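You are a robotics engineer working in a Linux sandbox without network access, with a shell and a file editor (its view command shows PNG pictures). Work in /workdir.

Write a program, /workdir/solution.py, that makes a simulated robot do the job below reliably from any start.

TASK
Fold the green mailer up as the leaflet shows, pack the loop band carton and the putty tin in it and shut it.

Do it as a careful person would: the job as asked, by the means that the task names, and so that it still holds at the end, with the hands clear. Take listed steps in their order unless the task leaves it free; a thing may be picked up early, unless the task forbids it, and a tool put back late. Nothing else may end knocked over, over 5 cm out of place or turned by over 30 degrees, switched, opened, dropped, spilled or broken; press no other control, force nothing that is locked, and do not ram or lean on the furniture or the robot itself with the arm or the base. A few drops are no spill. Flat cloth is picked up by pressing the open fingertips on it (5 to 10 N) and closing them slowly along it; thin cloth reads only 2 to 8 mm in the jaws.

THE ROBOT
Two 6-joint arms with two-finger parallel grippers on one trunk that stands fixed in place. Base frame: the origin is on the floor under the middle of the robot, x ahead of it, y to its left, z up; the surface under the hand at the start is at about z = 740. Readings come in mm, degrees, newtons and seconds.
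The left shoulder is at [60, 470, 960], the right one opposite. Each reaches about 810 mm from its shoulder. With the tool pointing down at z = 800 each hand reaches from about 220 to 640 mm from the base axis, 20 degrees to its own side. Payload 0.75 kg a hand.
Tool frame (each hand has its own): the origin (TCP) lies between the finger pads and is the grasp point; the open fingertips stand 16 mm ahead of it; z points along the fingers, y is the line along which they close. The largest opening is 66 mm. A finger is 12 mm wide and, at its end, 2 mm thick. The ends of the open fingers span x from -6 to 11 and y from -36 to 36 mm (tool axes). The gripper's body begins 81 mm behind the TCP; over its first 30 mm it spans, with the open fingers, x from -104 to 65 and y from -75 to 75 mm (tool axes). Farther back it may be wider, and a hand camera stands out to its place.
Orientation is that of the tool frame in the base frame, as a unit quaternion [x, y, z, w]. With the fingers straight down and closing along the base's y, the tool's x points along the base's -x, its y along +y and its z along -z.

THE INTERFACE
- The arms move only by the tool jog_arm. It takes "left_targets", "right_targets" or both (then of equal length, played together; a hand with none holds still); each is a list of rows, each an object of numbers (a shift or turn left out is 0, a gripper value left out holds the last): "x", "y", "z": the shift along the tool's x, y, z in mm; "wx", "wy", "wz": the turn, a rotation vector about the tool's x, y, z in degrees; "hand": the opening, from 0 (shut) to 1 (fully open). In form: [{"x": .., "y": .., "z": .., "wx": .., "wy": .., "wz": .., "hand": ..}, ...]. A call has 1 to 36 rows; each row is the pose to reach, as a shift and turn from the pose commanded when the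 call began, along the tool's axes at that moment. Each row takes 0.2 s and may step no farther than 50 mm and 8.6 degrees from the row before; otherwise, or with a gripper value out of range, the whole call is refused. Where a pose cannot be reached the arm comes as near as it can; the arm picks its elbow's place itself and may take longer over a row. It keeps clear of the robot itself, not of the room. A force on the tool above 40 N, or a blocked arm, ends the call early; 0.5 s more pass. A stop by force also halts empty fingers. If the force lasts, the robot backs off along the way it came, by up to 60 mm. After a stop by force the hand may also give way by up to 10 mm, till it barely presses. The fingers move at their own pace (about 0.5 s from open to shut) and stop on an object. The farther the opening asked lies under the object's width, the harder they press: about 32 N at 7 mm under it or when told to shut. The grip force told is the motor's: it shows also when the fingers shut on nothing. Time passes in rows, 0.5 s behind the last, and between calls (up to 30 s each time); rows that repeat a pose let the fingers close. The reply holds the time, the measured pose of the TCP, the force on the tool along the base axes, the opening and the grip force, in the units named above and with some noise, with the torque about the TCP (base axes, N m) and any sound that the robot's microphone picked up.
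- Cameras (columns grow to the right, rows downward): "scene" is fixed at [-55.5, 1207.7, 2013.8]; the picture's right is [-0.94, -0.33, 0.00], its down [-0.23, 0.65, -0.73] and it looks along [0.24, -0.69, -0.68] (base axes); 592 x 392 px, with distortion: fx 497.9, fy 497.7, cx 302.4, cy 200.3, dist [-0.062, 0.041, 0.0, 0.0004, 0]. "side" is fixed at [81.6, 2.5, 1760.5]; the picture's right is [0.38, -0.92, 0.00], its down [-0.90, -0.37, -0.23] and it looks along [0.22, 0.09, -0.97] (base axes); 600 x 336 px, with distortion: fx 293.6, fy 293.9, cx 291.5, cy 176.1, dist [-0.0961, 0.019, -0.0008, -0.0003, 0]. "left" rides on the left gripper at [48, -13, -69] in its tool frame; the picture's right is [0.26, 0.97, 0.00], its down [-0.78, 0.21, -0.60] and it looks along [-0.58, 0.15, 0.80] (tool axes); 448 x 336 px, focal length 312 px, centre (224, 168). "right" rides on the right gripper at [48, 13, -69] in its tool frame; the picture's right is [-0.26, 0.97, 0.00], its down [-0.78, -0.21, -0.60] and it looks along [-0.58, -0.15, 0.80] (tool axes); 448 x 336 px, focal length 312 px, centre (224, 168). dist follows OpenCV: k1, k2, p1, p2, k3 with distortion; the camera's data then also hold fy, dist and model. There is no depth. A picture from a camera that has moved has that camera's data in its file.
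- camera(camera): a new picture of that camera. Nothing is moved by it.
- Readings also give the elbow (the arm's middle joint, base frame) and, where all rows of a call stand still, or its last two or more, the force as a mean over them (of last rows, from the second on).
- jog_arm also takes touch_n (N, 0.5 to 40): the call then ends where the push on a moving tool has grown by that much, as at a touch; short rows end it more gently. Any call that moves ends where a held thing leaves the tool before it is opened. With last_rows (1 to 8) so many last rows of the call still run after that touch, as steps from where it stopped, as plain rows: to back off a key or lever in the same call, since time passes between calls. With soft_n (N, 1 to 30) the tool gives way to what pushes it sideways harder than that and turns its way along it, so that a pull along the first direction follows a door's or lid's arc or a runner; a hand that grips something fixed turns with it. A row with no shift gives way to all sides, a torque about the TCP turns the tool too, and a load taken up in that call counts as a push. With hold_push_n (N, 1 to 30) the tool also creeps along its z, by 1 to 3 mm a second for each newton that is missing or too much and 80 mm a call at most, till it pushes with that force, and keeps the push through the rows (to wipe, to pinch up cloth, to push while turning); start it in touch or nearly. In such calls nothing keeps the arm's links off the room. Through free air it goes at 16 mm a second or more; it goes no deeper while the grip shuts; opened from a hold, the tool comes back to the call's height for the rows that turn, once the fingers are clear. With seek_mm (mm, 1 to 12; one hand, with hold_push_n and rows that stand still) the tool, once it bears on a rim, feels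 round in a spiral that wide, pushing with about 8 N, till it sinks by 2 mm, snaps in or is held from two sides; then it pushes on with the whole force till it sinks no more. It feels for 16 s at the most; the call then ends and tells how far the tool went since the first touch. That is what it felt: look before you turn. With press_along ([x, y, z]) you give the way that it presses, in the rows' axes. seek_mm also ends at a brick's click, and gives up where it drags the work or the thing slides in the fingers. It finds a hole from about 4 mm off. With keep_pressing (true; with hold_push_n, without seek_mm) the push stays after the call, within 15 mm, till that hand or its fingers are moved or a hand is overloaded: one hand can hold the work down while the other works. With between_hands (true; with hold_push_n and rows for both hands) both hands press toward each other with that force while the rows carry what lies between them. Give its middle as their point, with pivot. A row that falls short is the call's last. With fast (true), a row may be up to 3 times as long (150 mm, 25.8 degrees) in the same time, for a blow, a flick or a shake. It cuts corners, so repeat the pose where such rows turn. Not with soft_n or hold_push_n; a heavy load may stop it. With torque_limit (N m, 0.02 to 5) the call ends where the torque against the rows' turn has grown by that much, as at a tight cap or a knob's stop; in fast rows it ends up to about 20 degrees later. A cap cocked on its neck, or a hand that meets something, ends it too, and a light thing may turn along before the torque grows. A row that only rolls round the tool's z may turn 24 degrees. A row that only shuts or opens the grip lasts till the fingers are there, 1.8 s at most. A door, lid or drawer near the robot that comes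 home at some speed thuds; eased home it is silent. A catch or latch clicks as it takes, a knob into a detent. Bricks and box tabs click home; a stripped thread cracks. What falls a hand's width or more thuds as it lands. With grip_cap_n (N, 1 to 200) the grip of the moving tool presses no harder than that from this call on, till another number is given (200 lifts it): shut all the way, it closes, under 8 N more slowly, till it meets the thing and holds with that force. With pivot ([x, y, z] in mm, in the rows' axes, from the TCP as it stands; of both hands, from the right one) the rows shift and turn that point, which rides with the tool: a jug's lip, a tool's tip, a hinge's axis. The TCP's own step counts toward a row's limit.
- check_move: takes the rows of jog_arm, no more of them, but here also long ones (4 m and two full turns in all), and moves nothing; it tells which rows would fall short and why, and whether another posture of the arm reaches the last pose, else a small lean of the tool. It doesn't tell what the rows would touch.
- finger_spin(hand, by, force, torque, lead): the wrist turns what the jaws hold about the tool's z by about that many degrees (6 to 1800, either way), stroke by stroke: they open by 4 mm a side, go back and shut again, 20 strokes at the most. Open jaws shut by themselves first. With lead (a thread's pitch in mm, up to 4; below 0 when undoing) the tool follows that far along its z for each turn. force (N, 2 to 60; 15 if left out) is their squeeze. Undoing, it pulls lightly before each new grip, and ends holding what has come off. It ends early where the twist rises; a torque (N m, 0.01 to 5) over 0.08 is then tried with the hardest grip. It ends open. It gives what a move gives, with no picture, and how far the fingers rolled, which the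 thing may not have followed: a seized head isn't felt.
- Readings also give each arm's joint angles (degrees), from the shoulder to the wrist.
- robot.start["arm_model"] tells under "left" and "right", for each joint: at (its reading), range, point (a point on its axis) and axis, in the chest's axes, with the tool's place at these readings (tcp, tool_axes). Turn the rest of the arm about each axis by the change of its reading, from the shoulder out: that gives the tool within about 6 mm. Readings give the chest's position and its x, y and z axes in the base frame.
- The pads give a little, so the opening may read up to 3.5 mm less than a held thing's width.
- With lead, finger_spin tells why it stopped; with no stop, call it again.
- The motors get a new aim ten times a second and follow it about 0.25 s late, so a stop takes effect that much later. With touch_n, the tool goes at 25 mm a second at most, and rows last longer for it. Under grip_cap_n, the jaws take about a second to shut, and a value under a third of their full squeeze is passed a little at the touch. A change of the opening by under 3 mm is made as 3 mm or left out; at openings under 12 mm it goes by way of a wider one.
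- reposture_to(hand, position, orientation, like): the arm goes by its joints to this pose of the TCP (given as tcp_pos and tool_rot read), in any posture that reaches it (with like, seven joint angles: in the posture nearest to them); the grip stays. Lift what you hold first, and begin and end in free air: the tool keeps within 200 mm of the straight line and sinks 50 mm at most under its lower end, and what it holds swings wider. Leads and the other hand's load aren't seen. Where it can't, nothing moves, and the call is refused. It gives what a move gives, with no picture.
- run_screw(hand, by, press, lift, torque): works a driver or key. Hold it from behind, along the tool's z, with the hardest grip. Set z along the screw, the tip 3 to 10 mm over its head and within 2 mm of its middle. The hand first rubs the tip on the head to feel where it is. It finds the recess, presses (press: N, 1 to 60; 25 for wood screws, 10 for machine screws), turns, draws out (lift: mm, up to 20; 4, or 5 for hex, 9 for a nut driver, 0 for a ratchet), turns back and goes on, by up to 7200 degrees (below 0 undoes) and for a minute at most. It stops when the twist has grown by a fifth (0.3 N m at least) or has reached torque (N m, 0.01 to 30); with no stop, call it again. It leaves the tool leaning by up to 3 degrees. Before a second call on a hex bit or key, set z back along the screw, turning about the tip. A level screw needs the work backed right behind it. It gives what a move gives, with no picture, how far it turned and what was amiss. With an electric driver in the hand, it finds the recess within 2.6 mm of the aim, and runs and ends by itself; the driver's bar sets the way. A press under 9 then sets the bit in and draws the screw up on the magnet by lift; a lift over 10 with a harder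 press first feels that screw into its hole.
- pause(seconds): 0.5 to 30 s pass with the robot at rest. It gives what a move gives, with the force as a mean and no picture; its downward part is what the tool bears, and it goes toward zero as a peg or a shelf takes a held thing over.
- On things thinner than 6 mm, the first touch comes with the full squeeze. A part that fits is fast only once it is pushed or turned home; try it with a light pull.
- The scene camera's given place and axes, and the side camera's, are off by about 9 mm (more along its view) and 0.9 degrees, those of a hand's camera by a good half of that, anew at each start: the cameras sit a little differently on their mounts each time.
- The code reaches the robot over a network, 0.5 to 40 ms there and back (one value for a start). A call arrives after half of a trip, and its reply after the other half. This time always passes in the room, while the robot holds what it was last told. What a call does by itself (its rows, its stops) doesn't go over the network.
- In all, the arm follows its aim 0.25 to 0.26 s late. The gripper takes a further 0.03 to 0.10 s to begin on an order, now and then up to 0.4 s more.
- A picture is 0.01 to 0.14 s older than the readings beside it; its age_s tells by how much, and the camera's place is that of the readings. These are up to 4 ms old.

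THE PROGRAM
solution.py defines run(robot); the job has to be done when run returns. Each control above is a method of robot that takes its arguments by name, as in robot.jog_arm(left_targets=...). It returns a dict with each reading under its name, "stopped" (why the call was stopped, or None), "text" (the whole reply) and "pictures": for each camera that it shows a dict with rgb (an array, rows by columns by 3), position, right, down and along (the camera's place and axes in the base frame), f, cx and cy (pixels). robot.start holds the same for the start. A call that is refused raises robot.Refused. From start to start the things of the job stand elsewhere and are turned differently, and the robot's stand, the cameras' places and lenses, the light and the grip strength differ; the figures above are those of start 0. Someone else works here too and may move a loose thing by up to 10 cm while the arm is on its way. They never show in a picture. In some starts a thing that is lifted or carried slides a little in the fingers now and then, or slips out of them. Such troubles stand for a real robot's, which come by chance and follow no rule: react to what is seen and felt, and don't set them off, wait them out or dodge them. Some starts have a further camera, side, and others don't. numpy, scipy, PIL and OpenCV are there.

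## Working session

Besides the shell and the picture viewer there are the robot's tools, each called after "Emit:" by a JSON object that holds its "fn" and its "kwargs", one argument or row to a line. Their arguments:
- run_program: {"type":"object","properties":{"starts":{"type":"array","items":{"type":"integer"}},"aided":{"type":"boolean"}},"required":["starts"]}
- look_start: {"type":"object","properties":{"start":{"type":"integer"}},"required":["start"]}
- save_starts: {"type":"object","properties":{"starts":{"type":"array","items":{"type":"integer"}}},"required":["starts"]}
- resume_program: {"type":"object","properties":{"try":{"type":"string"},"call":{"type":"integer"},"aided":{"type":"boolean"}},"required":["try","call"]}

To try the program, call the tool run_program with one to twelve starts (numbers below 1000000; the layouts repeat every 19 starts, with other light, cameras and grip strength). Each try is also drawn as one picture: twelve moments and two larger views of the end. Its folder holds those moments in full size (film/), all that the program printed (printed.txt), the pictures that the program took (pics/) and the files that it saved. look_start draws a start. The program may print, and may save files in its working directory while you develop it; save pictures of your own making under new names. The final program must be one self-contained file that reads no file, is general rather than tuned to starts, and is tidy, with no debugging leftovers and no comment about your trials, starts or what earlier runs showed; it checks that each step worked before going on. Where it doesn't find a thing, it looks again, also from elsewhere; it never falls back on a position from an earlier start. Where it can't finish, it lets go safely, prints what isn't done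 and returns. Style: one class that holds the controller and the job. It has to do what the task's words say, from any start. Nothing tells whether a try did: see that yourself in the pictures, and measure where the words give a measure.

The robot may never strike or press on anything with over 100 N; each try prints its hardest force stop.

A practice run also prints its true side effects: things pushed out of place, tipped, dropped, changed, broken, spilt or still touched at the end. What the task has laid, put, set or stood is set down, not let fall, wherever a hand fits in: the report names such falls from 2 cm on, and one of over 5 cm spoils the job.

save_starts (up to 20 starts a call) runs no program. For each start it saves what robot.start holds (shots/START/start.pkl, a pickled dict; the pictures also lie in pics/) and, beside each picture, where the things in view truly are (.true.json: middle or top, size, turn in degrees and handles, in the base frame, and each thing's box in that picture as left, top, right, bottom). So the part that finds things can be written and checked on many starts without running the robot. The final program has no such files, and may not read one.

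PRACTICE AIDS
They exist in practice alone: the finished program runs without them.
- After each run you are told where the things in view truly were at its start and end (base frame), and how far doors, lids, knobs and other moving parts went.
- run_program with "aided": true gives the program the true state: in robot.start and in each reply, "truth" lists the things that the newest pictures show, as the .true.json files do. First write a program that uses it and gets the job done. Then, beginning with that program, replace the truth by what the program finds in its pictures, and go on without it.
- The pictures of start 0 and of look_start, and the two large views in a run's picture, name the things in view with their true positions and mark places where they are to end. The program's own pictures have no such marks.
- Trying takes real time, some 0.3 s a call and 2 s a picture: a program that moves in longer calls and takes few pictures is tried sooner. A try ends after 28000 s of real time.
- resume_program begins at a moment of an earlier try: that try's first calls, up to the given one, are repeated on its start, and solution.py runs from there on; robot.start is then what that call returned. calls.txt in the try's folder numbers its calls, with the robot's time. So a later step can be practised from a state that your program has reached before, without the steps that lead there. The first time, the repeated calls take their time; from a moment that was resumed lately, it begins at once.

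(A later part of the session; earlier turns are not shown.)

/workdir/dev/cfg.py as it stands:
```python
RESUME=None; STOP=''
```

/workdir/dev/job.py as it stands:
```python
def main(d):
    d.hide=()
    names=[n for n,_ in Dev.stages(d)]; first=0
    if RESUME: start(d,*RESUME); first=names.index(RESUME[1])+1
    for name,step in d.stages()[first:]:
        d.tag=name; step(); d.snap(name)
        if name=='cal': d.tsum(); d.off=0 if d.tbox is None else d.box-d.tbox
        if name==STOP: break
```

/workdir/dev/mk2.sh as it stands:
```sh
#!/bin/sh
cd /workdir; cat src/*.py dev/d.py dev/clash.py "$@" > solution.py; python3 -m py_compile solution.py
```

```bash
cd /workdir; cat src/d_fold.py src/e_shut.py
```

```text
    # ---------------------------------------------------------------- ways to hold and to fold

    def finger(self, hand, point, slope, heading=0.0, gap=0.0, push=(0, 0, 0), roll=0.0):
        """The pose with the lower fingertip at a point of the mailer's frame.

        The hand comes from its own side, sloping down, turned toward the lid by heading. Its camera
        is on the side of the front wall, unless it is rolled about the fingers.
        """
        level = self.way(sin(heading), -SIDE[hand] * cos(heading), 0)
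        fingers, upward = cos(slope) * level - sin(slope) * Z, sin(slope) * level + cos(slope) * Z
        R = tool_axes(fingers, SIDE[hand] * np.cross(Z, -level)) @ turn(SIDE[hand] * roll * Z)
        return Pose(self.at(*point) + upward * gap / 2, R, gap, self.way(*push))

    def carried(self, pose, name, before, after):
        """The pose that a hand takes when the panel that it holds goes from one set of angles to another."""
        (R0, shift0), (R1, shift1) = folded(name, before), folded(name, after)
        frame = about_z(np.radians(self.box[2]))
        return pose._replace(p=self.at(*R1 @ R0.T @ (self.local(pose.p) - shift0) + shift1),
                             R=frame @ R1 @ R0.T @ frame.T @ pose.R)

    def press(self, poses, force):
        """Lowers closed fingers to these poses on the card, and presses."""
        self.move(**{hand: pose._replace(p=pose.p + 8 * Z) for hand, pose in poses.items()}, speed=100)
        self.move(**{hand: [pose._replace(p=pose.p + Z, push=-f * Z) for f in (0, force)] for hand, pose in poses.items()},
                  speed=25, rest=1)

    def let_up(self, hands, height=25):
        """Takes the push off fingers before lifting them, so that they drag nothing along."""
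        paths = {}
        for hand in hands:
            aim = self.aim[hand]
            free = aim._replace(p=np.append(self.pose(hand).p[:2], aim.p[2]), push=(0, 0, 0))
            self.aim[hand] = free._replace(push=(0, 0, aim.push[2]))
            paths[hand] = [self.aim[hand], free, free, free._replace(p=free.p + height * Z)]
        self.move(**paths, speed=80)

    def slide(self, goal, hands=HANDS):
        """Takes the mailer to another place, with the hands that press on it or hold it."""
        start, aims = self.box.copy(), {hand: self.aim[hand] for hand in hands}
        paths = {hand: [] for hand in hands}
        for t in np.linspace(0, 1, 7):
            box = start + t * (goal - start)
            R = about_z(np.radians(box[2] - start[2]))
            for hand, aim in aims.items():
                p = np.append(box[:2], TABLE) + R @ (aim.p - np.append(start[:2], TABLE))
                paths[hand].append(aim._replace(p=p, R=R @ aim.R))
        for hand, path in paths.items():
            drags = [unit(b.p - a.p + 1e-9) * TABLE_FRICTION * -a.push[2] for a, b in zip(path, path[1:])]
            paths[hand] = [pose._replace(push=pose.push + drag) for pose, drag in zip(path, drags[:1] + drags)] + path[-1:]
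        self.move(**paths, speed=60, spin=15, rest=1)
        self.box = np.array(goal, float)

    def hold(self, hand, holder, force, **others):
        """Puts a hand down on the card to keep it in place, while the other hand gets ready."""
        self.swing(**{hand: holder._replace(p=holder.p + 70 * Z)}, **others)
        self.press({hand: holder}, force)

    def tip(self, hand):
        """Where the lower fingertip is, in the mailer's frame."""
        pose = self.pose(hand)
        return self.local(pose.p - pose.R[:, 1] * np.sign(pose.R[2, 1]) * self.aim[hand].gap / 2)

    def pry(self, hand, creases, edge, top, roll=0.0):
        """Lifts a flat panel's edge so far that its crease keeps it off the table; tells whether it came along.

        An upright finger is set on the table, slid against the edge and raised a little. That leaves
        a chink under the edge, which the finger, now leaning back, catches for the second lift.
        """
        helper, held = OTHER[hand], self.aim[OTHER[hand]]
        inward = -np.array([*PANELS[creases[-1]].outward, 0.0])
        heading, stand = 90 * inward[0], np.array([*edge, 0.5]) - 4 * inward

        def lifter(point, slope, force=0.0, down=0.0):
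            return self.finger(hand, point, slope, heading, OPENING, force * inward - down * Z, roll)

        def meet_edge(slope):
            self.move(**{hand: [lifter(stand + 4 * Z, slope), lifter(stand, slope), lifter(stand, slope, down=2)]},
                      speed=30, rest=1)
            table = self.tip(hand)[2]
            for lift in (-0.5, 0.0, 0.4):
                self.move(**{hand: lifter((*edge, table + lift), slope, 4)}, speed=20, rest=1)
                if (self.tip(hand) - stand) @ inward > 2:
                    break
            return np.append(self.tip(hand)[:2], table)

        self.move(**{hand: lifter(stand + 8 * Z, 80)}, speed=100)
        touch = meet_edge(80)
        for height in np.arange(3, 7.1):
            self.move(**{hand: lifter(touch + height * Z, 80, 4)}, speed=20)
            if self.tip(hand)[2] > touch[2] + 1 + len(creases):
                break
        self.move(**{hand: [lifter(touch + 2.5 * Z, 80)] * 2 + [lifter(stand + 2.5 * Z, 80)]}, speed=10)
        self.note('chink', height, self.tsum())
        touch = meet_edge(72)
        arc = []
        for bend in np.linspace(0, top, 7):
            R, shift = folded(creases[-1], dict.fromkeys(creases, bend))
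            arc.append((touch + R @ [*edge, 0] + shift - [*edge, 0], max(72, 6 + bend * len(creases))))
        forces = np.array([5.5, 5.5, 5.5, 5, 4, 3.5, 3]) * (1.0 if len(creases) == 1 else 0.7)
        self.move(**{hand: [lifter(*stop, force) for stop, force in zip(arc, forces)],
                     helper: held._replace(push=held.push - self.way(*2.5 * inward))}, speed=30, rest=2)
        end, slope = arc[-1]
        overrun = (self.tip(hand) - end) @ inward
        self.note('pry', (touch - stand) @ inward, self.tip(hand) - end, self.tsum())
        away = [(point - 2 * inward, slope) for point, slope in arc[-1:3:-1]]
        self.move(**{hand: [lifter(*stop) for stop in away] + [lifter(np.append(stand[:2], away[-1][0][2]) - 10 * inward, 72)],
                     helper: held}, speed=30)
        return overrun < 5

    def under(self, name, edge, angles, face, depth):
        """Where a fingertip is when a panel's edge bears on the finger, depth away from the tip.

        face is how steep that side of the finger is; a steeper panel bears on the tip itself.
        """
        R, shift = folded(name, angles)
        outward = np.array([*PANELS[name].outward, 0.0])
        along = R @ outward
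        if along @ outward > cos(face) and along[2] >= -0.5:
            along = cos(face) * outward + sin(face) * Z
        return R @ np.array([*edge, 0.0]) + shift - depth * along

    def withdraw(self, **lengths):
        """Draws the hands back along their fingers."""
        self.move(**{hand: self.aim[hand]._replace(p=self.aim[hand].p - length * self.aim[hand].R[:, 2], push=(0, 0, 0))
                     for hand, length in lengths.items()})

    def pinches(self, hand):
        return 0.5 < self.reading[hand + '_gripper_width'] < 8

    def retreat(self):
        """Lets go of the card, draws the hands out and parks them."""
        for hand in HANDS:
            here = self.pose(hand)
            if self.local(here.p)[2] < 200 and abs(here.p[1]) < 300:
                self.aim[hand] = here._replace(gap=self.aim[hand].gap)
                self.move(**{hand: self.aim[hand]._replace(gap=max(here.gap, 20.0) if self.pinches(hand) else None)}, rest=3)
                self.withdraw(**{hand: 90})
        self.park()

    # ---------------------------------------------------------------- the steps of the leaflet

    def shift_mailer(self, goal):
        u, v, slope = (52, 75, 58) if self.angles['back'] < 30 else (-25, 82, 52)
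        poses = {hand: self.finger(hand, (u, v * SIDE[hand], CARD), slope) for hand in HANDS}
        self.swing(**{hand: pose._replace(p=pose.p + 80 * Z) for hand, pose in poses.items()})
        self.press(poses, 7)
        self.slide(goal)
        self.let_up(HANDS, 60)

    def raise_back(self):
        """Takes the lid by a wing and with it bends the back wall far over, so that it stays upright."""
        def grip(back, wing, force=0.0):
            lid = np.interp(back, (0, 90, 160), (0, -3, -10))
            fingers = -(sin(20) * X + cos(20) * Y)
            flat = Pose(self.at(*np.array([212, 140.7, CARD / 2]) + 16 * fingers),
                        tool_axes(self.way(*fingers), self.way(1, 0, 0)), 0.0, self.way(-force * sin(back), 0, force * cos(back)))
            return self.carried(flat, 'left wing', {}, {'left wing': wing, 'back': back, 'lid': lid})

        def presser(back, force=0.0, off=0.0):
            tip = self.local(self.on('back', (114, -60, -1 - off), {'back': back}))
            return self.finger('right', tip, 65, -30, push=-force * Z)

        self.hold('right', self.finger('right', (190, -40, CARD), 58, 20), 13,
                  left=self.finger('left', (198, 145, 70), 80, 0, OPENING))
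        for _ in range(3):
            if self.pry('left', ['left wing'], (198, 140.7), 45):
                break
        self.note('pried', self.tsum())
        self.let_up(['right'], 70)
        taken = grip(0, 42)
        upward = taken.R[:, 1] * np.sign(taken.R[2, 1])
        entry = [Pose(self.at(212 + 0.36 * (v - 140), v, w) + 17 * upward, taken.R, 34.0)
                 for v, w in ((160, 70), (150, 12), (143, 3.5), (132, 4.5))]
        self.hold('right', self.finger('right', (-30, -147, CARD), 51, 10), 8, left=entry[0])
        self.move(left=entry[1], speed=80)
        self.move(left=entry[2:] + [taken._replace(gap=34.0)], speed=25)
        self.move(left=taken, rest=4)
        if not self.pinches('left'):
            return self.retreat()
        self.move(left=[grip(*a, 1) for a in ((8, 40), (20, 35), (35, 28), (50, 20), (65, 12))], speed=60, spin=25)
        self.slide(STATION + (10, 0, 0))
        self.move(left=[grip(*a, 2) for a in ((80, 5), (95, 0), (110, -8), (125, -16), (145, -28))], speed=60, spin=25)
        self.let_up(['right'], 40)
        self.withdraw(right=60)
        self.move(right=[presser(140, off=90), presser(140, off=15)])
        self.move(right=[presser(140), presser(140, 4)], speed=30)
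        self.move(left=[grip(back, -30, 1) for back in (150, 156, 162)],
                  right=[presser(back, 10) for back in (148, 154, 160)], speed=20, rest=2)
        self.note('crushed', self.tsum())
        self.reading = self.robot.pause(seconds=15)
        self.move(left=[grip(back, -30, 1) for back in (156, 148, 140)],
                  right=[presser(156, 4), presser(148), presser(140, off=15)], speed=30)
        self.move(right=presser(140, off=60))
        self.withdraw(right=110)
        self.swing(right=self.park_pose('right'))
        self.move(left=[grip(*a) for a in ((120, -15), (100, -8), (91, -5))], speed=60, spin=25)
        self.note('back', self.tsum())
        self.move(left=self.aim['left']._replace(gap=40.0), rest=3)
        self.withdraw(left=60)
        self.angles.update({'back': 90.0, 'left wing': -4.0, 'left back ear': -30.0, 'right back ear': -30.0})

    def raise_front(self):
        def pusher(angle, force=0.0, off=0.0):
            tip = self.under('front', (-124.1, -50), {'front': angle}, 68, 11) - off * X
            slant = np.interp(angle, (40, 90, 135), (80, 110, 165))
            push = force * np.array([sin(slant), 0, cos(slant)])
            return self.finger('left', np.append(tip[:2], max(tip[2], 2.0)), 70, 90, 36, push, 180)

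        self.hold('right', self.finger('right', (-25, -85, CARD), 48), 13,
                  left=self.finger('left', (-128, -30, 70), 80, 90, OPENING, roll=180))
        for _ in range(3):
            if self.pry('left', ['front'], (-124.1, -30), 45, 180):
                break
        self.note('pried', self.tsum())
        self.let_up(['right'])
        self.press({'right': self.finger('right', (12, -86, CARD), 47)}, 14)
        held = self.aim['right']
        self.move(left=pusher(15, off=12), speed=80)
        sweep = [(15, 0), (15, 2), (30, 3), (45, 4), (60, 4), (75, 4), (90, 4.5), (105, 5), (120, 5.5), (135, 7)]
        self.move(left=[pusher(*stop) for stop in sweep], speed=30,
                  right=[held._replace(push=held.push - pusher(*stop).push * [1, 1, 0]) for stop in sweep])
        self.note('swept', self.tsum())
        self.let_up(['right'], 15)
        self.withdraw(right=60)
        self.move(left=[pusher(angle, 10) for angle in (145, 155, 164)], speed=20, rest=2)
        self.note('crushed', self.tsum())
        self.reading = self.robot.pause(seconds=15)
        self.move(left=[pusher(150, 4), pusher(135, 2)] + [pusher(angle) for angle in (120, 105, 90)], speed=40)
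        self.withdraw(left=60)
        self.angles.update({'front': 88.0, 'left front ear': -12.0, 'right front ear': -12.0})

    def fold_ear(self, hand, end, angle):
        """Sweeps an ear of the standing front or back wall in, this far, and lets it spring back."""
        name, side = f'{hand} {end} ear', SIDE[hand]
        outward = 1 if end == 'back' else -1

        def pusher(bend, off=0.0, force=0.0):
            angles = {**self.angles, name: bend}
            R = folded(name, angles)[0]
            heading = np.interp(bend, (-40, 0, 60), (-26, -20, 20)) if end == 'back' else 20
            pose = self.finger(hand, (0, 0, 0), 42, heading, push=force * R[:, 2])
            normal = self.way(*R[:, 2])
            reach = 5 * abs(normal @ pose.R[:, 0]) + 2 * abs(normal @ pose.R[:, 1])
            return pose._replace(p=self.on(name, (76 * outward, 138 * side, -reach - off), angles))

        now = self.angles[name]
        ready = pusher(now, 16)
        wide = ready._replace(p=ready.p - 70 * ready.R[:, 2] + self.way(0, 60 * side, 0))
        self.swing(**{hand: wide})
        self.move(**{hand: [ready._replace(p=ready.p - 50 * ready.R[:, 2]), ready]}, speed=100)
        self.move(**{hand: [pusher(bend, force=max(bend, 0) / 120) for bend in np.linspace(now, angle, 13)]}, speed=50)
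        self.reading = self.robot.pause(seconds=10)
        self.note('held', self.tsum())
        self.move(**{hand: [pusher(bend) for bend in np.linspace(angle, 60, 5)]}, speed=60)
        self.withdraw(**{hand: 90})
        self.angles[name] = 0.58 * angle

    def clamp_pose(self, hand, angle, gap, back=0.0, push=(0, 0, 0)):
        pose = self.finger(hand, (-61.5, 58 * SIDE[hand], 50), 50, roll=90, push=push)
        pose = self.carried(pose, 'front', {'front': 90}, {'front': angle})
        return pose._replace(p=pose.p - back * pose.R[:, 2], gap=gap)

    def clamp(self, hand, **others):
        """Takes the front wall by its top, stands it upright and presses the mailer down with it."""
        now = self.angles['front']
        self.swing(**{hand: self.clamp_pose(hand, now, 30, 80)}, **others)
        self.move(**{hand: self.clamp_pose(hand, now, 30)}, speed=80)
        self.move(**{hand: self.clamp_pose(hand, now, 0)}, rest=4)
        self.move(**{hand: self.clamp_pose(hand, 87, 0)}, speed=30)
        if np.abs(self.box - STATION).max() > 6:
            self.slide(STATION, [hand])
        self.move(**{hand: self.clamp_pose(hand, 87, 0, push=(0, 0, -12))}, rest=2)
        self.angles['front'] = 87

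    def unclamp(self, hand):
        here = self.pose(hand)
        self.move(**{hand: [here._replace(gap=0.0)] * 2 + [here._replace(gap=30.0)]}, rest=3)
        self.withdraw(**{hand: 80})

    def roller(self, hand, wall, roll, slope, tilt, force=0.0, astride=0.0, off=0.0):
        """The pose with the inner fingertip on the lining, when the wall and the two creases of its top stand so.

        With astride, the other finger stands outside the wall, that far from its top.
        """
        side, name = SIDE[hand], hand + ' lining'
        rim = min(0.7 * roll, 92)
        angles = {hand + ' wall': wall, hand + ' rim': rim, name: roll - rim}
        depth = np.interp(wall + roll, (0, 70, 195, 240), (8, 20, 18, 13))
        tip = self.under(name, (0, 228.5 * side), angles, slope + 22, depth) + off * side * Y
        R = turn(-tilt * Y) @ turn((slope - 90) * side * X) @ tool_axes(-Z, -X)
        gap = 0.0
        if astride:
            gap = min(OPENING, ([tip[0] - (66 - tip[2]) * np.tan(np.radians(tilt)), (99.8 + astride) * side, 66] - tip) @ R[:, 1] * side)
        R = turn(self.box[2] * Z) @ R
        return Pose(self.at(*tip[:2], max(tip[2], 3.0)) + side * R[:, 1] * gap / 2, R, gap,
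                    self.way(*force * folded(name, angles)[0][:, 2]))

    def fold_side(self, hand):
        side = SIDE[hand]
        self.swing(**{hand: self.finger(hand, (-10, 232 * side, 70), 80, 0, OPENING)})
        for _ in range(3):
            if self.pry(hand, [hand + part for part in (' wall', ' rim', ' lining')], (-10, 228.5 * side), 27):
                break
        self.note('pried', self.tsum())
        self.move(**{hand: self.roller(hand, 4, 8, 45, 0, off=15)}, speed=80)
        self.move(**{hand: [self.roller(hand, 4, 8, 45, 0)] + [self.roller(hand, *state) for state in LIFT_PATH]}, speed=30)
        self.tuck_side(hand)

    def tuck_side(self, hand):
        """Turns the lining down, squeezes its foot over the slots and leans the pinch, which drives the tabs in."""
        def pinch(slope):
            pose = self.roller(hand, 90, 180, slope, 28, astride=1)
            return pose._replace(p=pose.p + (3 - 0.45 * (slope - 105)) * Z, gap=0.0)

        self.move(**{hand: [self.roller(hand, *state) for state in TUCK_PATH]}, speed=30)
        self.note('rolled', self.tsum())
        self.clicks = 0
        self.move(**{hand: [pinch(105)._replace(gap=26.0), pinch(105)]}, rest=4, speed=20)
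        self.note('pinched', self.tsum())
        for slope in (111, 117):
            self.move(**{hand: pinch(slope)}, rest=2, spin=12)
            self.note('leaned', self.clicks, self.tsum())
            if self.clicks >= 2:
                break
        self.move(**{hand: self.aim[hand]._replace(gap=40.0)}, rest=3)
        self.move(**{hand: self.aim[hand]._replace(p=self.aim[hand].p + self.way(-35, 0, 80))})
        self.angles.update({hand + part: 90.0 for part in (' wall', ' rim', ' lining', ' front ear', ' back ear')})

    def seat_rim(self, hand):
        """Presses a rolled side home."""
        self.hold(hand, self.finger(hand, (-5, 92.5 * SIDE[hand], 68), 60, 10), 24)
        self.note('seated', self.clicks, self.tip(hand), self.tsum())
        self.let_up([hand], 50)

    def rim_pose(self, hand, u=-5.0):
        return self.finger(hand, (u, 94.5 * SIDE[hand], 67), 50, 10)

    def wing_grip(self, hand, wing, lid, gap=0.0, back=0.0):
        side = SIDE[hand]
        fingers = self.way(-cos(18), -side * sin(18), 0)
        flat = Pose(self.at(208, 117 * side, CARD / 2) - back * fingers, tool_axes(fingers, self.way(0, side, 0)), gap)
        return self.carried(flat, hand + ' wing', {}, {'back': self.angles['back'], 'lid': lid, hand + ' wing': wing})

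    def fold_wings(self):
        """Turns both wings in and lowers the lid till the linings hold them."""
        def grips(*states, **more):
            return {hand: [self.wing_grip(hand, self.angles[hand + ' wing'] if wing is None else wing, lid, **more)
                           for wing, lid in states] for hand in HANDS}

        lid = self.angles['lid']
        self.swing(**{hand: self.wing_grip(hand, self.angles[hand + ' wing'], lid, 40, 70) for hand in HANDS})
        self.move(**grips((None, lid), gap=40), speed=80)
        self.move(**grips((None, lid)), rest=4)
        self.note('pinched', self.tsum())
        self.move(**grips(*[(wing, 0) for wing in np.linspace(10, 94, 7)]), speed=40, spin=20, rest=2)
        self.note('turned', self.tsum())
        self.move(**grips(*[(94, lid) for lid in np.linspace(10, 55, 6)]), speed=40, spin=20, rest=2)
        self.note('lowered', self.tsum())
        self.reading = self.robot.pause(seconds=10)
        self.move(**grips((90, 48)), speed=40)
        self.move(**grips((90, 48), gap=14), rest=3)
        self.note('opened', self.tsum())
        self.withdraw(left=55, right=55)
        self.move(**{hand: self.aim[hand]._replace(p=self.aim[hand].p + self.way(0, 70 * SIDE[hand], 30)) for hand in HANDS})
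        self.angles.update({'left wing': 88.0, 'right wing': 88.0, 'lid': 40.0})

    def flap_grip(self, flap, lid, gap=0.0, back=0.0):
        flat = Pose(self.at(280, 69 + back, CARD / 2), tool_axes(self.way(0, -1, 0), self.way(1, 0, 0)), gap)
        return self.carried(flat, 'flap', {}, {'back': self.angles['back'], 'lid': lid, 'flap': flap})

    def fold_flap(self):
        """Breaks the flap's crease, with the other hand on the rim."""
        lid, flap = self.angles['lid'], self.angles['flap']
        self.hold('right', self.rim_pose('right'), 12, left=self.flap_grip(flap, lid, 40, 70))
        self.move(left=self.flap_grip(flap, lid, 40), speed=80)
        self.move(left=self.flap_grip(flap, lid), rest=4)
        self.note('pinched', self.tsum())
        self.move(left=[self.flap_grip(bend, 45) for bend in np.linspace(10, 99, 8)], speed=40, spin=25, rest=2)
        self.note('turned', self.tsum())
        self.reading = self.robot.pause(seconds=10)
        self.move(left=[self.flap_grip(bend, 45) for bend in (90, 75, 60)], speed=40, spin=25)
        self.move(left=self.flap_grip(60, 45, 20), rest=3)
        self.withdraw(left=70)
        self.angles.update({'lid': 45.0, 'flap': 60.0})

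    def fork(self, flap, lid, force=0.0, off=0.0, wider=0.0):
        """The pose with one fingertip on the lid and one on the flap, astride the crease between them."""
        angles = {**self.angles, 'lid': lid, 'flap': flap}
        upper, lower = self.on('lid', (214, -30, 0), angles), self.on('flap', (276, -30, 0), angles)
        square = 180 - lid - flap / 2
        slope, gap = np.clip(square, 55, 82), np.linalg.norm(lower - upper) + wider
        across, inward = self.way(-sin(slope), 0, -cos(slope)), self.way(cos(slope), 0, -sin(slope))
        fingers = cos(22) * inward + self.way(0, -sin(22), 0)
        middle = lower - across * gap / 2 if square > slope else upper + across * gap / 2
        return Pose(middle - off * fingers, tool_axes(fingers, self.way(0, 1, 0)), gap,
                    self.way(force * sin(lid), 0, -force * cos(lid)))

    def tuck_flap(self):
        lid, flap = self.angles['lid'], self.angles['flap']
        held = self.aim['right']._replace(push=-22 * Z)
        self.swing(left=self.fork(flap, lid, off=60))
        self.move(left=self.fork(flap, lid, off=6), right=held, speed=80)
        for state in ((flap, lid, 0), (80, 40, 2), (100, 45, 4), (120, 50, 4.5), (120, 58, 3.5), (114, 66.5, 2.5)):
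            pose = self.fork(*state)
            self.move(left=pose, right=held._replace(push=held.push - pose.push * [1, 1, 0]), speed=25, spin=15)
            self.note('pushed', state, self.pose('left').p - pose.p, self.tsum())
        self.move(left=self.fork(114, 66.5, 0, wider=22), right=held, speed=25, rest=2)
        self.note('opened', self.tsum())
        pose = self.aim['left']
        self.move(left=[pose._replace(p=pose.p + self.on('lid', (214, 0, 0), {**self.angles, 'lid': lid})
                                      - self.on('lid', (214, 0, 0), {**self.angles, 'lid': 66.5}), push=-4 * Z)
                        for lid in (70, 80, 91)], speed=25, rest=2)
        self.note('shut', self.tsum())
        self.reading = self.robot.pause(seconds=15)
        self.let_up(['left'], 40)
        self.angles.update({'lid': 88.0, 'flap': 92.0})
```

```bash
cd /workdir; cat src/f_pack.py; cat dev/go.sh; cat dev/lg.sh
```

```text
    # ---------------------------------------------------------------- the carton and the tin

    def spot_item(self, item, picture):
        """The best fit of a thing's place (x, y, z, heading) in a picture, and how good it is."""
        (eye, axes), best = picture['camera'], (None, 0.0)
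        for patch in patches(tint(picture['rgb'], item) * picture['usable'] > 1):
            ray = rays_of(picture, axes, patch.mean(0))[0]
            spot = eye + ray * (TABLE + 15 - eye[2]) / min(ray[2], -0.01)
            if 140 < spot[0] < 760 and abs(spot[1]) < 620:
                floor = TABLE + CARD * (np.abs(self.local(spot)[:2]) < (62, 98)).all()
                fit = (fit_carton if item is CARTON else fit_tin)(
                    picture, patch, lambda x: (turns(Z, x[:, 3]), x[:, :3]), [*spot[:2], floor, 0], [28, 28, 0, 90 * (item is CARTON)])
                best = max(best, fit, key=lambda fit: fit[1])
        return best

    def look_at(self, spot, distance):
        """A picture of a spot on the table, taken with the hand of that side; None if it is out of reach."""
        hand = 'left' if spot[1] > 0 else 'right'
        for tilt in (-20, 0, 20):
            pose = self.view_pose(hand, np.array([*spot[:2], TABLE]), distance, tilt, 0, 0)
            if self.joints_for(hand, pose) is not None and self.room(pose) > 20:
                self.travel(hand, pose)
                return self.look(hand)
        return None

    def travel(self, hand, goal):
        """Takes one hand to a pose, over the mailer, with the other hand out of the way."""
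        if abs(self.aim[OTHER[hand]].p[1]) < 300:
            self.swing(**{OTHER[hand]: self.park_pose(OTHER[hand])})
        return self.swing(**{hand: goal})

    def find(self, item):
        """Looks for a thing where it was last seen, then farther and farther from there."""
        last = self.places.get(item.name, (330, 330 if item is CARTON else -330))[:2]
        spots = [(x, y * side) for x, y in SEARCH_SPOTS for side in (1, -1)]
        for spot in [last] + sorted(spots, key=lambda spot: np.hypot(*np.subtract(spot, last))):
            for distance, enough in ((380, 0.6), (280, 0.35)):
                picture = self.look_at(spot, distance)
                spot, quality = self.spot_item(item, picture) if picture else (None, 0.0)
                self.note('look', item.name, spot, quality, self.titem(item))
                if quality < 0.25:
                    break
                if quality > enough:
                    self.places[item.name] = spot
                    return spot
        raise Failed(f'the {item.name} was not found')

    @staticmethod
    def corners(item, place):
        return place[:3] + item.corners @ turn(place[3] * Z).T

    @staticmethod
    def item_grip(item, place, tilt, gap=OPENING):
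        """The pose that grips a thing at this place; the hand leans away from its camera's side."""
        frame = turn(place[3] * Z)
        return Pose(place[:3] + frame @ [-item.offset, 0, 4.5], frame @ turn(-tilt * Y) @ tool_axes(-Z, X), gap)

    def ease(self, hand, pose):
        """How much room a pose has: to the stand and the mailer, and to the ends of the joints' ranges."""
        joints = [self.joints_for(hand, pose._replace(p=pose.p + lift * Z)) for lift in (0, 80)]
        if any(q is None for q in joints):
            return -np.inf
        spare = np.degrees(np.minimum(joints - JOINT_MIN - [0, 0, 0.5, 0, 0, 0], JOINT_MAX - joints)).min()
        return min(self.room(pose), self.card_room(pose), spare, 15)

    def card_room(self, pose):
        """How far the hand's body is from the card."""
        body = np.array([self.local(p) for p in pose.p + (HAND_SKIN - TIP) @ pose.R.T])
        turns, shifts = shaped(self.angles)
        flat = np.einsum('pni,pij->pnj', body - shifts[:, None], turns)
        return np.linalg.norm(flat - np.clip(flat, BOUNDS[:, :1], BOUNDS[:, 1:]), axis=-1).min()

    def take(self, item, goals):
        """Grips a thing in a way that suits one of the goals; gives the hand, its tilt and that goal."""
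        for _ in range(5):
            place = self.find(item)
            hand = 'left' if place[1] > 0 else 'right'
            choices = [(place + [0, 0, 0, spin], tilt, goal) for tilt in (10, 0, 22) for goal in goals(hand)
                       for spin in range(0, 360, item.alike)]
            place, tilt, goal = max(choices, key=lambda c: min(self.ease(hand, self.item_grip(item, p, c[1])) for p in c[::2])
                                    - 0.01 * self.roll_between(hand, *(self.item_grip(item, p, c[1]) for p in c[::2])))
            grip = self.item_grip(item, place, tilt)
            peek = grip._replace(p=grip.p + 85 * Z + (item.offset + 35 - tilt) * turn(place[3] * Z)[:, 0])
            if self.joints_for(hand, peek) is None or self.card_room(peek) < 10:
                peek = grip._replace(p=grip.p + 85 * Z)
            self.travel(hand, peek)
            seen, quality = self.spot_item(item, self.look(hand))
            self.note('peek', seen, quality, 'grip', place, tilt, goal, self.titem(item))
            if quality < 0.4 or np.linalg.norm(seen[:2] - place[:2]) > 12:
                self.move(**{hand: peek._replace(p=peek.p + 60 * Z)})
                continue
            place = np.append(seen[:3], place[3] + (item is CARTON) * ((seen[3] - place[3] + 90) % 180 - 90))
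            grip = self.item_grip(item, place, tilt)
            self.move(**{hand: grip._replace(p=grip.p + 50 * Z)})
            self.move(**{hand: grip}, speed=60, rest=1)
            if self.pose(hand).p[2] < grip.p[2] + 5:
                self.move(**{hand: grip._replace(gap=item.width - 6)}, rest=4)
                self.note('gripped', self.reading[hand + '_gripper_width'], self.reading[hand + '_finger_force'])
                if self.holds(hand, item):
                    return hand, tilt, goal
            self.let_go(hand, OPENING)
        raise Failed(f'the {item.name} could not be gripped')

    def roll_between(self, hand, a, b):
        qa, qb = self.joints_for(hand, a), self.joints_for(hand, b)
        return 0.0 if qa is None or qb is None else np.degrees(abs(qa[5] - qb[5]))

    def holds(self, hand, item):
        return abs(self.reading[hand + '_gripper_width'] - item.width + 1) < 4.5 and self.reading[hand + '_finger_force'] > 6

    def let_go(self, hand, gap, height=110):
        here = self.aim[hand]._replace(gap=gap)
        self.move(**{hand: here}, rest=3)
        self.move(**{hand: here._replace(p=np.append(here.p[:2], TABLE + height))}, speed=100)
        self.move(**{hand: self.aim[hand]._replace(gap=OPENING)}, rest=2)

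    def carry(self, item, goals, height):
        """Picks a thing up and sets it down at a goal; gives that goal, or None if it slipped out on the way."""
        hand, tilt, goal = self.take(item, goals)
        down = self.item_grip(item, goal, tilt, item.width - 6)
        here = self.aim[hand]
        for pose in (here, down):
            if self.holds(hand, item):
                self.swing(**{hand: pose._replace(p=np.append(pose.p[:2], TABLE + height))})
        if self.holds(hand, item):
            shift = self.slid(hand, item, tilt) if item is CARTON else 0.0
            down = down._replace(p=down.p - shift * turn(goal[3] * Z)[:, 0])
            self.move(**{hand: [down._replace(p=np.append(down.p[:2], TABLE + height)), down]}, speed=50, rest=1)
        kept = self.holds(hand, item)
        self.note('carried', kept, self.pose(hand).p - down.p, self.titem(item))
        self.places[item.name] = self.pose(hand).p
        self.let_go(hand, item.width + 8)
        return goal if kept else None

    def slid(self, hand, item, tilt):
        """How far a held thing lies along its length from where it was gripped."""
        picture, pose = self.look(hand), self.pose(hand)
        frame = pose.R @ self.item_grip(item, np.zeros(4), tilt).R.T

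        def poses(x):
            return frame @ turns(Y, x[:, 3]), pose.p + ([item.offset, 0, -4.5] + x[:, :3]) @ frame.T

        fits = [fit_carton(picture, patch, poses, [0, 0, 0, 0], [16, 0, 8, 12])
                for patch in patches(tint(picture['rgb'], item) > 1)]
        shift, quality = max(fits, key=lambda fit: fit[1], default=(None, 0.0))
        self.note('slid', shift, quality)
        return shift[0] - np.clip(shift[0], -2, 2) if quality > 0.2 else 0.0

    def clutter(self, item, spot):
        """The share of a patch of table, large enough for a thing, that does not look bare."""
        picture = self.look_at(spot, 330)
        if picture is None:
            return 1.0
        extent = item.corners.max(0) + 12
        patch = np.array([(x, y, 0) for x in np.arange(-extent[0], extent[0], 3) for y in np.arange(-extent[1], extent[1], 3)])
        pixels = project(picture, *picture['camera'], patch + [*spot, TABLE])
        shades = np.log([sample(picture['rgb'][..., k].astype(float), pixels) + 10 for k in range(3)]).T
        return np.mean(np.abs(shades - np.median(shades, 0)).max(1) > 0.5)

    def set_aside(self, item):
        """Moves a thing that lies where the hands will sweep while they fold."""
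        for _ in range(4):
            place = self.find(item)
            x, y, _ = np.abs(self.corners(item, place)).T
            if not (((y < 292) & (x < 555)) | ((y < 385) & (352 < x) & (x < 550))).any():
                return
            clutter = {}
            for x, y in item.spots:
                spot = x, y * np.sign(place[1])
                clutter[spot] = self.clutter(item, spot)
                if clutter[spot] < 0.01:
                    break
            self.note('clutter', clutter)
            spot = min(clutter, key=clutter.get)
            self.carry(item, lambda hand: [np.array([*spot, TABLE, spin]) for spin in range(0, 360, item.alike)], 32)

    def pack(self, item):
        """Sets a thing down on the mailer's floor and sees that it lies clear of the flap and the wings."""
        def berths(hand):
            u, v = item.berth
            others = [self.local(place[:3])[1] for name, place in self.places.items() if name in self.packed]
            side = -np.sign(others[0]) if others else SIDE[hand]
            return [np.append(self.at(u, v * side, CARD), self.box[2])]

        for _ in range(5):
            if self.carry(item, berths, 92) is None:
                continue
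            self.inspect()
            place = self.find(item)
            corners = np.array([self.local(corner) for corner in self.corners(item, place)])
            self.note('packed', corners.min(0), corners.max(0))
            if corners[:, 0].min() > -55 and corners[:, 0].max() < 64 and np.abs(corners[:, 1]).max() < 82:
                self.packed.append(item.name)
                return
        raise Failed(f'the {item.name} is not packed')
#!/bin/sh
# dev/go.sh [RUN SNAP] [STOP]
cd /workdir
if [ $# -ge 2 ]; then echo "RESUME=('$1','$2'); STOP='$3'"; else echo "RESUME=None; STOP='$1'"; fi > dev/cfg.py
sh dev/mk2.sh dev/h.py dev/job.py dev/cfg.py
#!/bin/bash
# lg.sh RUNNO:START [from] [width] [grep -v pattern]
cd /workdir; R=runs/$(printf %03d ${1%%:*})_start${1##*:}; echo "== $R"; sed 's/  */ /g' $R/log.txt | tail -n +${2:-1} | grep -v -E "${4:-^$}" | cut -c1-${3:-200}
```

```bash
cd /workdir; bash dev/lg.sh 64:14 0 170 ; ls runs/064_start11 runs/064_start11/pics | head -30; cat dev/mont.py | head -40
```

```text
== runs/064_start14
5 blank 294.00,76.00,-18.00 0.76
22 traced 8 8 0.32
39 traced 6 8 0.30
39 SNAP cal
41 look loop band carton 298.38,402.71,740.00,46.20 0.82 T 303,402,749 y-133 t0
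43 look putty tin 314.77,-341.67,740.00,0.00 0.81 T 317,-344,749 y56 t0
43 SNAP aside
46 LOC 279,90,-19 d 0.8,-0.1,0.0 sh 0.66 
54 LOC 299,47,-3 d -0.3,0.1,0.4 sh 0.71 
62 LOC 301,38,2 d 0.3,-0.4,-0.2 sh 0.68 
70 chink 3.00 @304,36,742 y2 t0
73 pry 4.52 -4.05,-8.09,1.19 @304,36,742 y2 t0 LLW:5.8
79 chink 3.00 @304,36,742 y2 t0 LLW:8.5
82 pry 7.17 -0.85,-3.57,-1.03 @304,36,742 y2 t0 LLW:51.9
83 pried @304,36,742 y2 t0 LLW:23.3
98 crushed @408,-2,741 y-2 t0 BW:146.3 L:10.6 LBE:-20 LLW:-24.6 RBE:-20
104 back @409,4,742 y-1 t0 BW:88.5 LBE:-32.5 LLW:-3.9
109 LOC 406,5,-1 d -0.8,-0.5,-0.1 sh 0.73 BW=88(88) LBE=-36(-32) LLW=-3(-4) RBE=-35(-32)
109 SNAP back
117 chink 3.00 @411,4,741 y-2 t0 BW:88.5 RBE:-32.4
120 pry 8.23 -4.29,0.68,-6.80 @413,4,742 y-2 t0 BW:88.4 FW:38 RBE:-32.4
121 pried @413,4,741 y-2 t0 BW:88.4 FW:13.7 LBE:-32.5 RBE:-32.4
126 swept @414,6,741 y-2 t0 BW:88.3 FW:127.7 RBE:-32.4
129 crushed @427,3,741 y0 t0 BW:87.7 FW:143 LFE:-12.3 RBE:-32.3 RFE:-12.3
135 LOC 433,7,1 d -0.0,0.7,0.1 sh 0.89 FW=88(88) LFE=-12(-12) RFE=-12(-12)
135 SNAP front
143 LOC 403,0,0 d 0.8,0.4,0.6 sh 0.86 
147 held @405,-5,741 y-1 t0 BW:86.7 FW:85.8 LBE:-32.3 LFE:141.7 LLW:-3.9 RFE:-11.6
153 held @405,-5,741 y0 t0 BW:83.3 FW:85.9 LBE:144.8 LFE:84.1 LLW:-4.2 RFE:-11.5
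157 LOC 403,-4,-0 d 0.0,-0.6,-0.1 sh 0.84 LFE=86(84) LBE=87(86)
162 LOC 402,-4,-0 d 0.3,-0.7,-0.1 sh 0.86 
162 SNAP ears
169 LOC 402,-4,-0 d 0.7,-1.1,-0.1 sh 0.81 
173 held @405,-5,742 y0 t0 BW:83.3 FW:87.4 LBE:85.9 LFE:84 RBE:-32.2 RFE:140.2
179 held @405,-5,742 y0 t0 BW:83.3 FW:87.5 LBE:85.9 LFE:84 RBE:149.6 RFE:83.2
183 LOC 403,-4,-0 d 0.4,-0.9,-0.1 sh 0.77 RFE=86(83) RBE=91(89)
192 chink 6.00 @406,-4,742 y1 t0 BW:83.3 FW:87.3 LBE:85.9 LFE:84 RBE:88.9 RFE:83.2
195 pry 4.73 -0.24,1.48,0.06 @406,-4,742 y1 t0 BW:83.3 FW:87.2 LBE:85.9 LFE:84 RBE:88.9 RFE:83.9 RIW:9.7 ROW:46.5 RWT:10.6
196 pried @406,-4,742 y1 t0 BW:83.3 FW:87.2 LBE:85.9 LFE:84 RBE:88.9 RFE:83.3 ROW:18.6
200 rolled @407,-4,741 y1 t0 BW:85.2 FW:87 LBE:85.9 LFE:83.9 RBE:89.5 RFE:89.5 RIW:67.7 ROW:89.1 RWT:94.5
201 pinched @406,-5,741 y0 t0 BW:85.2 FW:86.6 LBE:85.8 LFE:83.9 RBE:90 RFE:90 RIW:111.5 ROW:90.4 RWT:68.5
202 leaned 0 @406,-5,742 y0 t0 BW:85.2 FW:86.7 LBE:85.8 LFE:83.9 RBE:90 RFE:90 RIW:101.9 ROW:90.4 RWT:78.4
203 right r -4,-105,22 e 0.3,4.3,4.8 F -8,-16,8 g26 heard: click, click @406,-5,742 y0 t0 BW:85.3 FW:86.7 LBE:85.8 LFE:83.9 RBE:90 RFE:90 RIW:100.8 ROW:90.4 RWT:79.5
203 leaned 2 @406,-5,742 y0 t0 BW:85.3 FW:86.7 LBE:85.8 LFE:83.9 RBE:90 RFE:90 RIW:100.8 ROW:90.4 RWT:79.5
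208 seated 2 -2.90,-93.45,67.26 @406,-5,741 y-1 t0 BW:88 FW:87.4 LBE:85.8 LFE:83.9 RBE:89.5 RFE:89.5 RIW:99.8 ROW:89.6 RWT:79.4
211 LOC 403,-2,-1 d -0.7,0.9,-0.6 sh 0.77 RWT=90(80) RIW=90(100)
216 LOC 404,-3,-0 d 0.5,-0.1,-0.2 sh 0.87 RWT=90(80) RIW=90(100)
216 SNAP right
223 LOC 405,-3,0 d 0.2,0.3,0.2 sh 0.79 RWT=90(80) RIW=90(100)
230 chink 4.00 @407,-6,742 y0 t1 BW:88.2 FW:87.9 LBE:85.8 LFE:83.9 RBE:89.5 RFE:89.5 RIW:99.5 ROW:89.6 RWT:79.8
233 pry 6.35 -0.76,-1.33,1.61 @407,-6,742 y-1 t1 FW:87.9 LBE:85.8 LFE:84.7 LIW:9.6 LLW:-4 LOW:47.2 LWT:10.4 RBE:89.5 RFE:89.5 RIW:99.5 ROW:89.6 RWT:79.8
234 pried @407,-7,742 y-1 t1 FW:87.9 LBE:85.8 LFE:84.1 LLW:-4 LOW:19 RBE:89.5 RFE:89.5 RIW:99.5 ROW:89.6 RWT:79.8
238 rolled @407,-7,742 y-1 t0 FW:88 LBE:89.5 LFE:89.5 LIW:62.7 LLW:-4 LOW:89.1 LWT:98.3 RBE:89.5 RFE:89.5 RIW:99.5 ROW:89.6 RWT:79.7
239 pinched @407,-6,742 y0 t0 FW:87.6 LBE:90 LFE:90 LIW:110.5 LLW:-4 LOW:90.4 LWT:69.5 RBE:89.5 RFE:89.5 RIW:99.5 ROW:89.6 RWT:79.7
240 left l -3,104,22 e -2.1,-6.5,6.4 F -10,16,9 g20 heard: click, click @406,-6,741 y0 t0 FW:87.7 LBE:90 LFE:90 LIW:100.1 LLW:-4 LOW:90.4 LWT:80.2 RBE:89.5 RFE:89.5 RIW:9
240 leaned 2 @406,-6,741 y0 t0 FW:87.7 LBE:90 LFE:90 LIW:100.1 LLW:-4 LOW:90.4 LWT:80.2 RBE:89.5 RFE:89.5 RIW:99.5 ROW:89.6 RWT:79.7
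245 seated 2 -5.62,93.27,66.94 @406,-6,741 y0 t0 FW:87.8 LBE:89.5 LFE:89.5 LIW:99 LLW:-4 LOW:89.6 LWT:80.2 RBE:89.5 RFE:89.5 RIW:99.5 ROW:89.6 RWT:79.7
248 LOC 405,-7,0 d 1.1,-2.6,0.5 sh 0.79 LWT=90(80) LIW=90(99) RWT=90(80) RIW=90(100)
253 LOC 404,-2,-0 d 0.4,0.8,0.1 sh 0.80 LWT=90(80) LIW=90(99) RWT=90(80) RIW=90(100)
253 SNAP left
256 look loop band carton 297.48,402.62,740.00,46.20 0.80 T 303,402,749 y-133 t0
258 peek 298.34,401.97,740.00,46.20 0.90 grip 297.48,402.62,740.00,226.20 22 406.01,33.71,743.00,-0.00 T 303,402,749 y-133 t0
261 gripped 48.50 18.20
265 slid 0.38,0.00,0.89,0.04 0.54
266 carried True 5.10,-1.07,9.64 T 413,31,762 y-1 t1
272 LOC 398,1,-1 d 0.7,0.7,-0.5 sh 0.73 LWT=90(80) LIW=90(99) RWT=90(80) RIW=90(100)
275 look loop band carton 401.70,37.28,743.00,2.76 0.60 T 403,37,752 y4 t0
277 look loop band carton 401.26,37.21,743.00,3.68 0.71 T 403,37,752 y4 t0
277 packed -49.15,7.95,3.00 54.30,65.26,22.00
280 look putty tin 314.35,-341.78,740.00,0.00 0.76 T 317,-344,749 y56 t0
282 peek 313.76,-341.16,740.00,0.00 0.89 grip 314.35,-341.78,740.00,300.00 10 387.94,-35.27,743.00,-0.59 T 317,-344,749 y56 t0
285 gripped 54.00 14.80
288 carried True 0.97,0.63,0.37 T 392,-37,753 y116 t0
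294 LOC 397,-3,-0 d 0.6,1.2,-0.1 sh 0.67 LWT=90(80) LIW=90(99) RWT=90(80) RIW=90(100)
297 look putty tin 387.50,-37.69,743.00,0.00 0.61 T 391,-39,752 y116 t0
297 packed -37.57,-62.88,3.00 18.43,-6.88,22.00
297 SNAP packed
300 pinched @400,-6,743 y0 t1 LBE:89.5 LIW:99.1 LLW:-3.2 LOW:89.6 LWT:80.2 RBE:89.6 RIW:99.6 ROW:89.6 RWT:79.6
301 turned @401,-5,741 y0 t0 LBE:89.6 LIW:99.1 LLW:93.3 LOW:89.6 LWT:80.2 RBE:89.6 RIW:99.6 RLW:93.5 ROW:89.6 RWT:79.6
302 lowered @404,-4,742 y0 t0 L:51.8 LBE:89.6 LFE:89.5 LIW:99.1 LLW:93 LOW:89.6 LWT:80.2 RBE:89.6 RIW:99.6 RLW:93.9 ROW:89.7 RWT:79.6
305 opened @404,-4,741 y0 t0 L:35.1 LBE:89.6 LFE:89.5 LIW:99.1 LLW:86.6 LOW:89.6 LWT:80.2 RBE:89.6 RIW:99.6 RLW:86.6 ROW:89.6 RWT:79.6
310 LOC 402,-4,0 d 0.3,-1.6,0.3 sh 0.72 L=32(35) LWT=90(80) LIW=90(99) RWT=90(80) RIW=90(100)
315 pinched @404,-4,741 y0 t0 BW:91.1 FW:89.4 L:34.9 LIW:99.1 LLW:86.5 LWT:80.2 RBE:89.6 RIW:99.6 RLW:86.6 ROW:89.6 RWT:79.7
316 turned @404,-4,742 y0 t0 L:47.6 LFE:89.5 LIW:99.1 LLW:88 LOW:89.6 LWT:80.2 RBE:89.6 RIW:99.6 RLW:88 ROW:89.6 RWT:79.7 TF:95.7
322 LOC 403,-4,0 d 1.2,-2.0,0.6 sh 0.79 L=38(40) TF=56(57) LWT=90(80) LIW=90(99) RWT=90(80) RIW=90(100)
325 pushed 56.21,38.35,0 0.34,0.20,1.52 @404,-4,742 y0 t0 BW:91.2 FW:89.5 L:38.8 LIW:99 LLW:87.3 LWT:80.2 RBE:89.6 RIW:99.5 RLW:87.3 ROW:89.6 RWT:79.7 TF:61.2
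326 pushed 80,40,2 1.03,-0.97,2.73 @404,-4,741 y0 t0 BW:91.1 FW:89.5 L:41.3 LIW:99 LLW:87.6 LWT:80.2 RBE:89.6 RIW:99.5 RLW:87.6 ROW:89.6 RWT:79.7 TF:80.4
327 pushed 100,45,4 1.05,-0.79,2.23 @404,-4,742 y0 t0 BW:90.9 FW:89.5 L:46.9 LIW:99 LLW:87.9 LWT:80.2 RBE:89.6 RIW:99.5 RLW:87.9 ROW:89.6 RWT:79.7 TF:100.3
330 shut l -27,-30,114 e -0.3,-1.5,5.9 F -5,6,-0 g34 | r -6,-94,68 e 2.4,-0.8,-0.5 F -1,-1,-1 g0 stopped in row 4 (left hand): the held thing left the tool; the commanded
333 shut l -27,-30,114 e 1.4,-2.8,5.1 F -0,-1,2 g34 | r -6,-94,68 e 1.6,-2.7,-0.5 F 0,0,0 g0 stopped (left hand): the held thing left the tool; the comma stopped in row 2
334 pushed 120,50,4.50 0.33,-2.64,3.38 @406,-6,741 y-1 t0 BW:90.7 FW:89.5 L:51.6 LIW:99 LLW:88.1 LWT:80.2 RBE:89.6 RIW:99.5 RLW:88.1 ROW:89.7 RWT:79.8 TF:112.5
337 shut l -33,-30,102 e -0.3,-2.1,4.5 F -3,8,-0 g34 | r -6,-94,68 e 1.7,-2.4,-0.3 F -1,-1,0 g0 stopped in row 3 (left hand): the held thing left the tool; the commanded 
338 pushed 120,58,3.50 -0.34,-2.41,2.66 @406,-6,741 y-1 t0 BW:90.7 FW:89.5 L:59.7 LFE:89.5 LLW:88.3 LWT:80.2 RBE:89.6 RIW:99.5 RLW:88.4 ROW:89.8 RWT:79.8 TF:112.2
339 pushed 114,66.50,2.50 2.57,-2.07,4.75 @406,-6,741 y-1 t0 BW:90.5 FW:89.5 L:66.8 LFE:89.5 LLW:88.5 LWT:80.2 RBE:89.6 RIW:99.5 RLW:88.5 ROW:89.7 RWT:79.8 TF:112.4
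340 opened @406,-6,741 y-1 t0 BW:90.7 FW:89.4 L:65.7 LFE:89.5 LLW:88.4 LWT:80.2 RBE:89.6 RIW:99.5 RLW:88.6 ROW:89.8 RWT:79.8 TF:103.1
341 shut @406,-6,741 y-1 t0 BW:91.2 FW:89.2 L:91.1 LFE:89.5 LIW:99 LLW:89.1 RBE:89.7 RIW:98.6 RLW:88.5 ROW:90.2 RWT:81.2 TF:88.5
347 LOC 405,-2,-1 d 1.2,1.8,0.2 sh 0.85 L=89(91) TF=90(88) LWT=90(80) LIW=90(99) RWT=89(81) RIW=90(99)
347 SNAP shut
348 SNAP end
runs/064_start11:
calls.txt
film
film.png
log.txt
pics
printed.txt
rec.pkl
solution.py

runs/064_start11/pics:
000_left.json
000_left.png
000_right.json
000_right.png
000_scene.json
000_scene.png
000_side.json
000_side.png
004_scene.json
004_scene.png
005_side.json
005_side.png
007_left.json
007_left.png
010_left.json
010_left.png
012_left.json
012_left.png
015_left.json
import sys,pickle,cv2,numpy as np,glob
# mont.py run [n n n] : montage of the recorded pictures
def load(run):
    run=str(run); n,_,st=run.partition(':'); g=sorted(glob.glob(f'/workdir/runs/{int(n):03d}_start{st or "*"}'))[0]
    f=glob.glob(g+'/**/rec.pkl',recursive=True)[0]
    return pickle.load(open(f,'rb'))
if __name__=='__main__':
    a=sys.argv[1:]; sc=1.0; cols=3; out='a'
    o=[x for x in a if '=' in x]; a=[x for x in a if '=' not in x]; cams=None; crop=None
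    for x in o:
        k,v=x.split('=')
        if k=='s': sc=float(v)
        if k=='c': cols=int(v)
        if k=='o': out=v
        if k=='cam': cams=v.split(',')
        if k=='crop': crop=[int(t) for t in v.split(',')]
    rec=load(a[0]); ns=[]
    for x in a[1:]:
        if '-' in x: p,q=x.split('-'); ns+=list(range(int(p),int(q)+1))
        else: ns.append(int(x))
    ims=[]
    for r in rec:
        if r['kind']=='cam' and (not ns or r['n'] in ns) and (not cams or r['cam'] in cams):
            im=r['reply']['pictures'][r['cam']]['rgb'][:,:,::-1]
            if r['cam'] in('left','right'): im=im[::-1,::-1]
            if crop: im=im[crop[1]:crop[3],crop[0]:crop[2]]
            im=cv2.resize(im,None,fx=sc,fy=sc,interpolation=cv2.INTER_CUBIC if sc>1 else cv2.INTER_AREA).copy()
            cv2.putText(im,f"{r['n']} {r['cam']} {r['tag']}",(4,16),0,0.55,(0,0,255),2); ims.append(im)
    H=max(i.shape[0] for i in ims); W=max(i.shape[1] for i in ims); cols=min(cols,len(ims))
    M=np.zeros((H*((len(ims)+cols-1)//cols),W*cols,3),np.uint8)
    for k,i in enumerate(ims): M[H*(k//cols):H*(k//cols)+i.shape[0],W*(k%cols):W*(k%cols)+i.shape[1]]=i
    cv2.imwrite(f'/workdir/dev/{out}.png',M); print(M.shape)
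```

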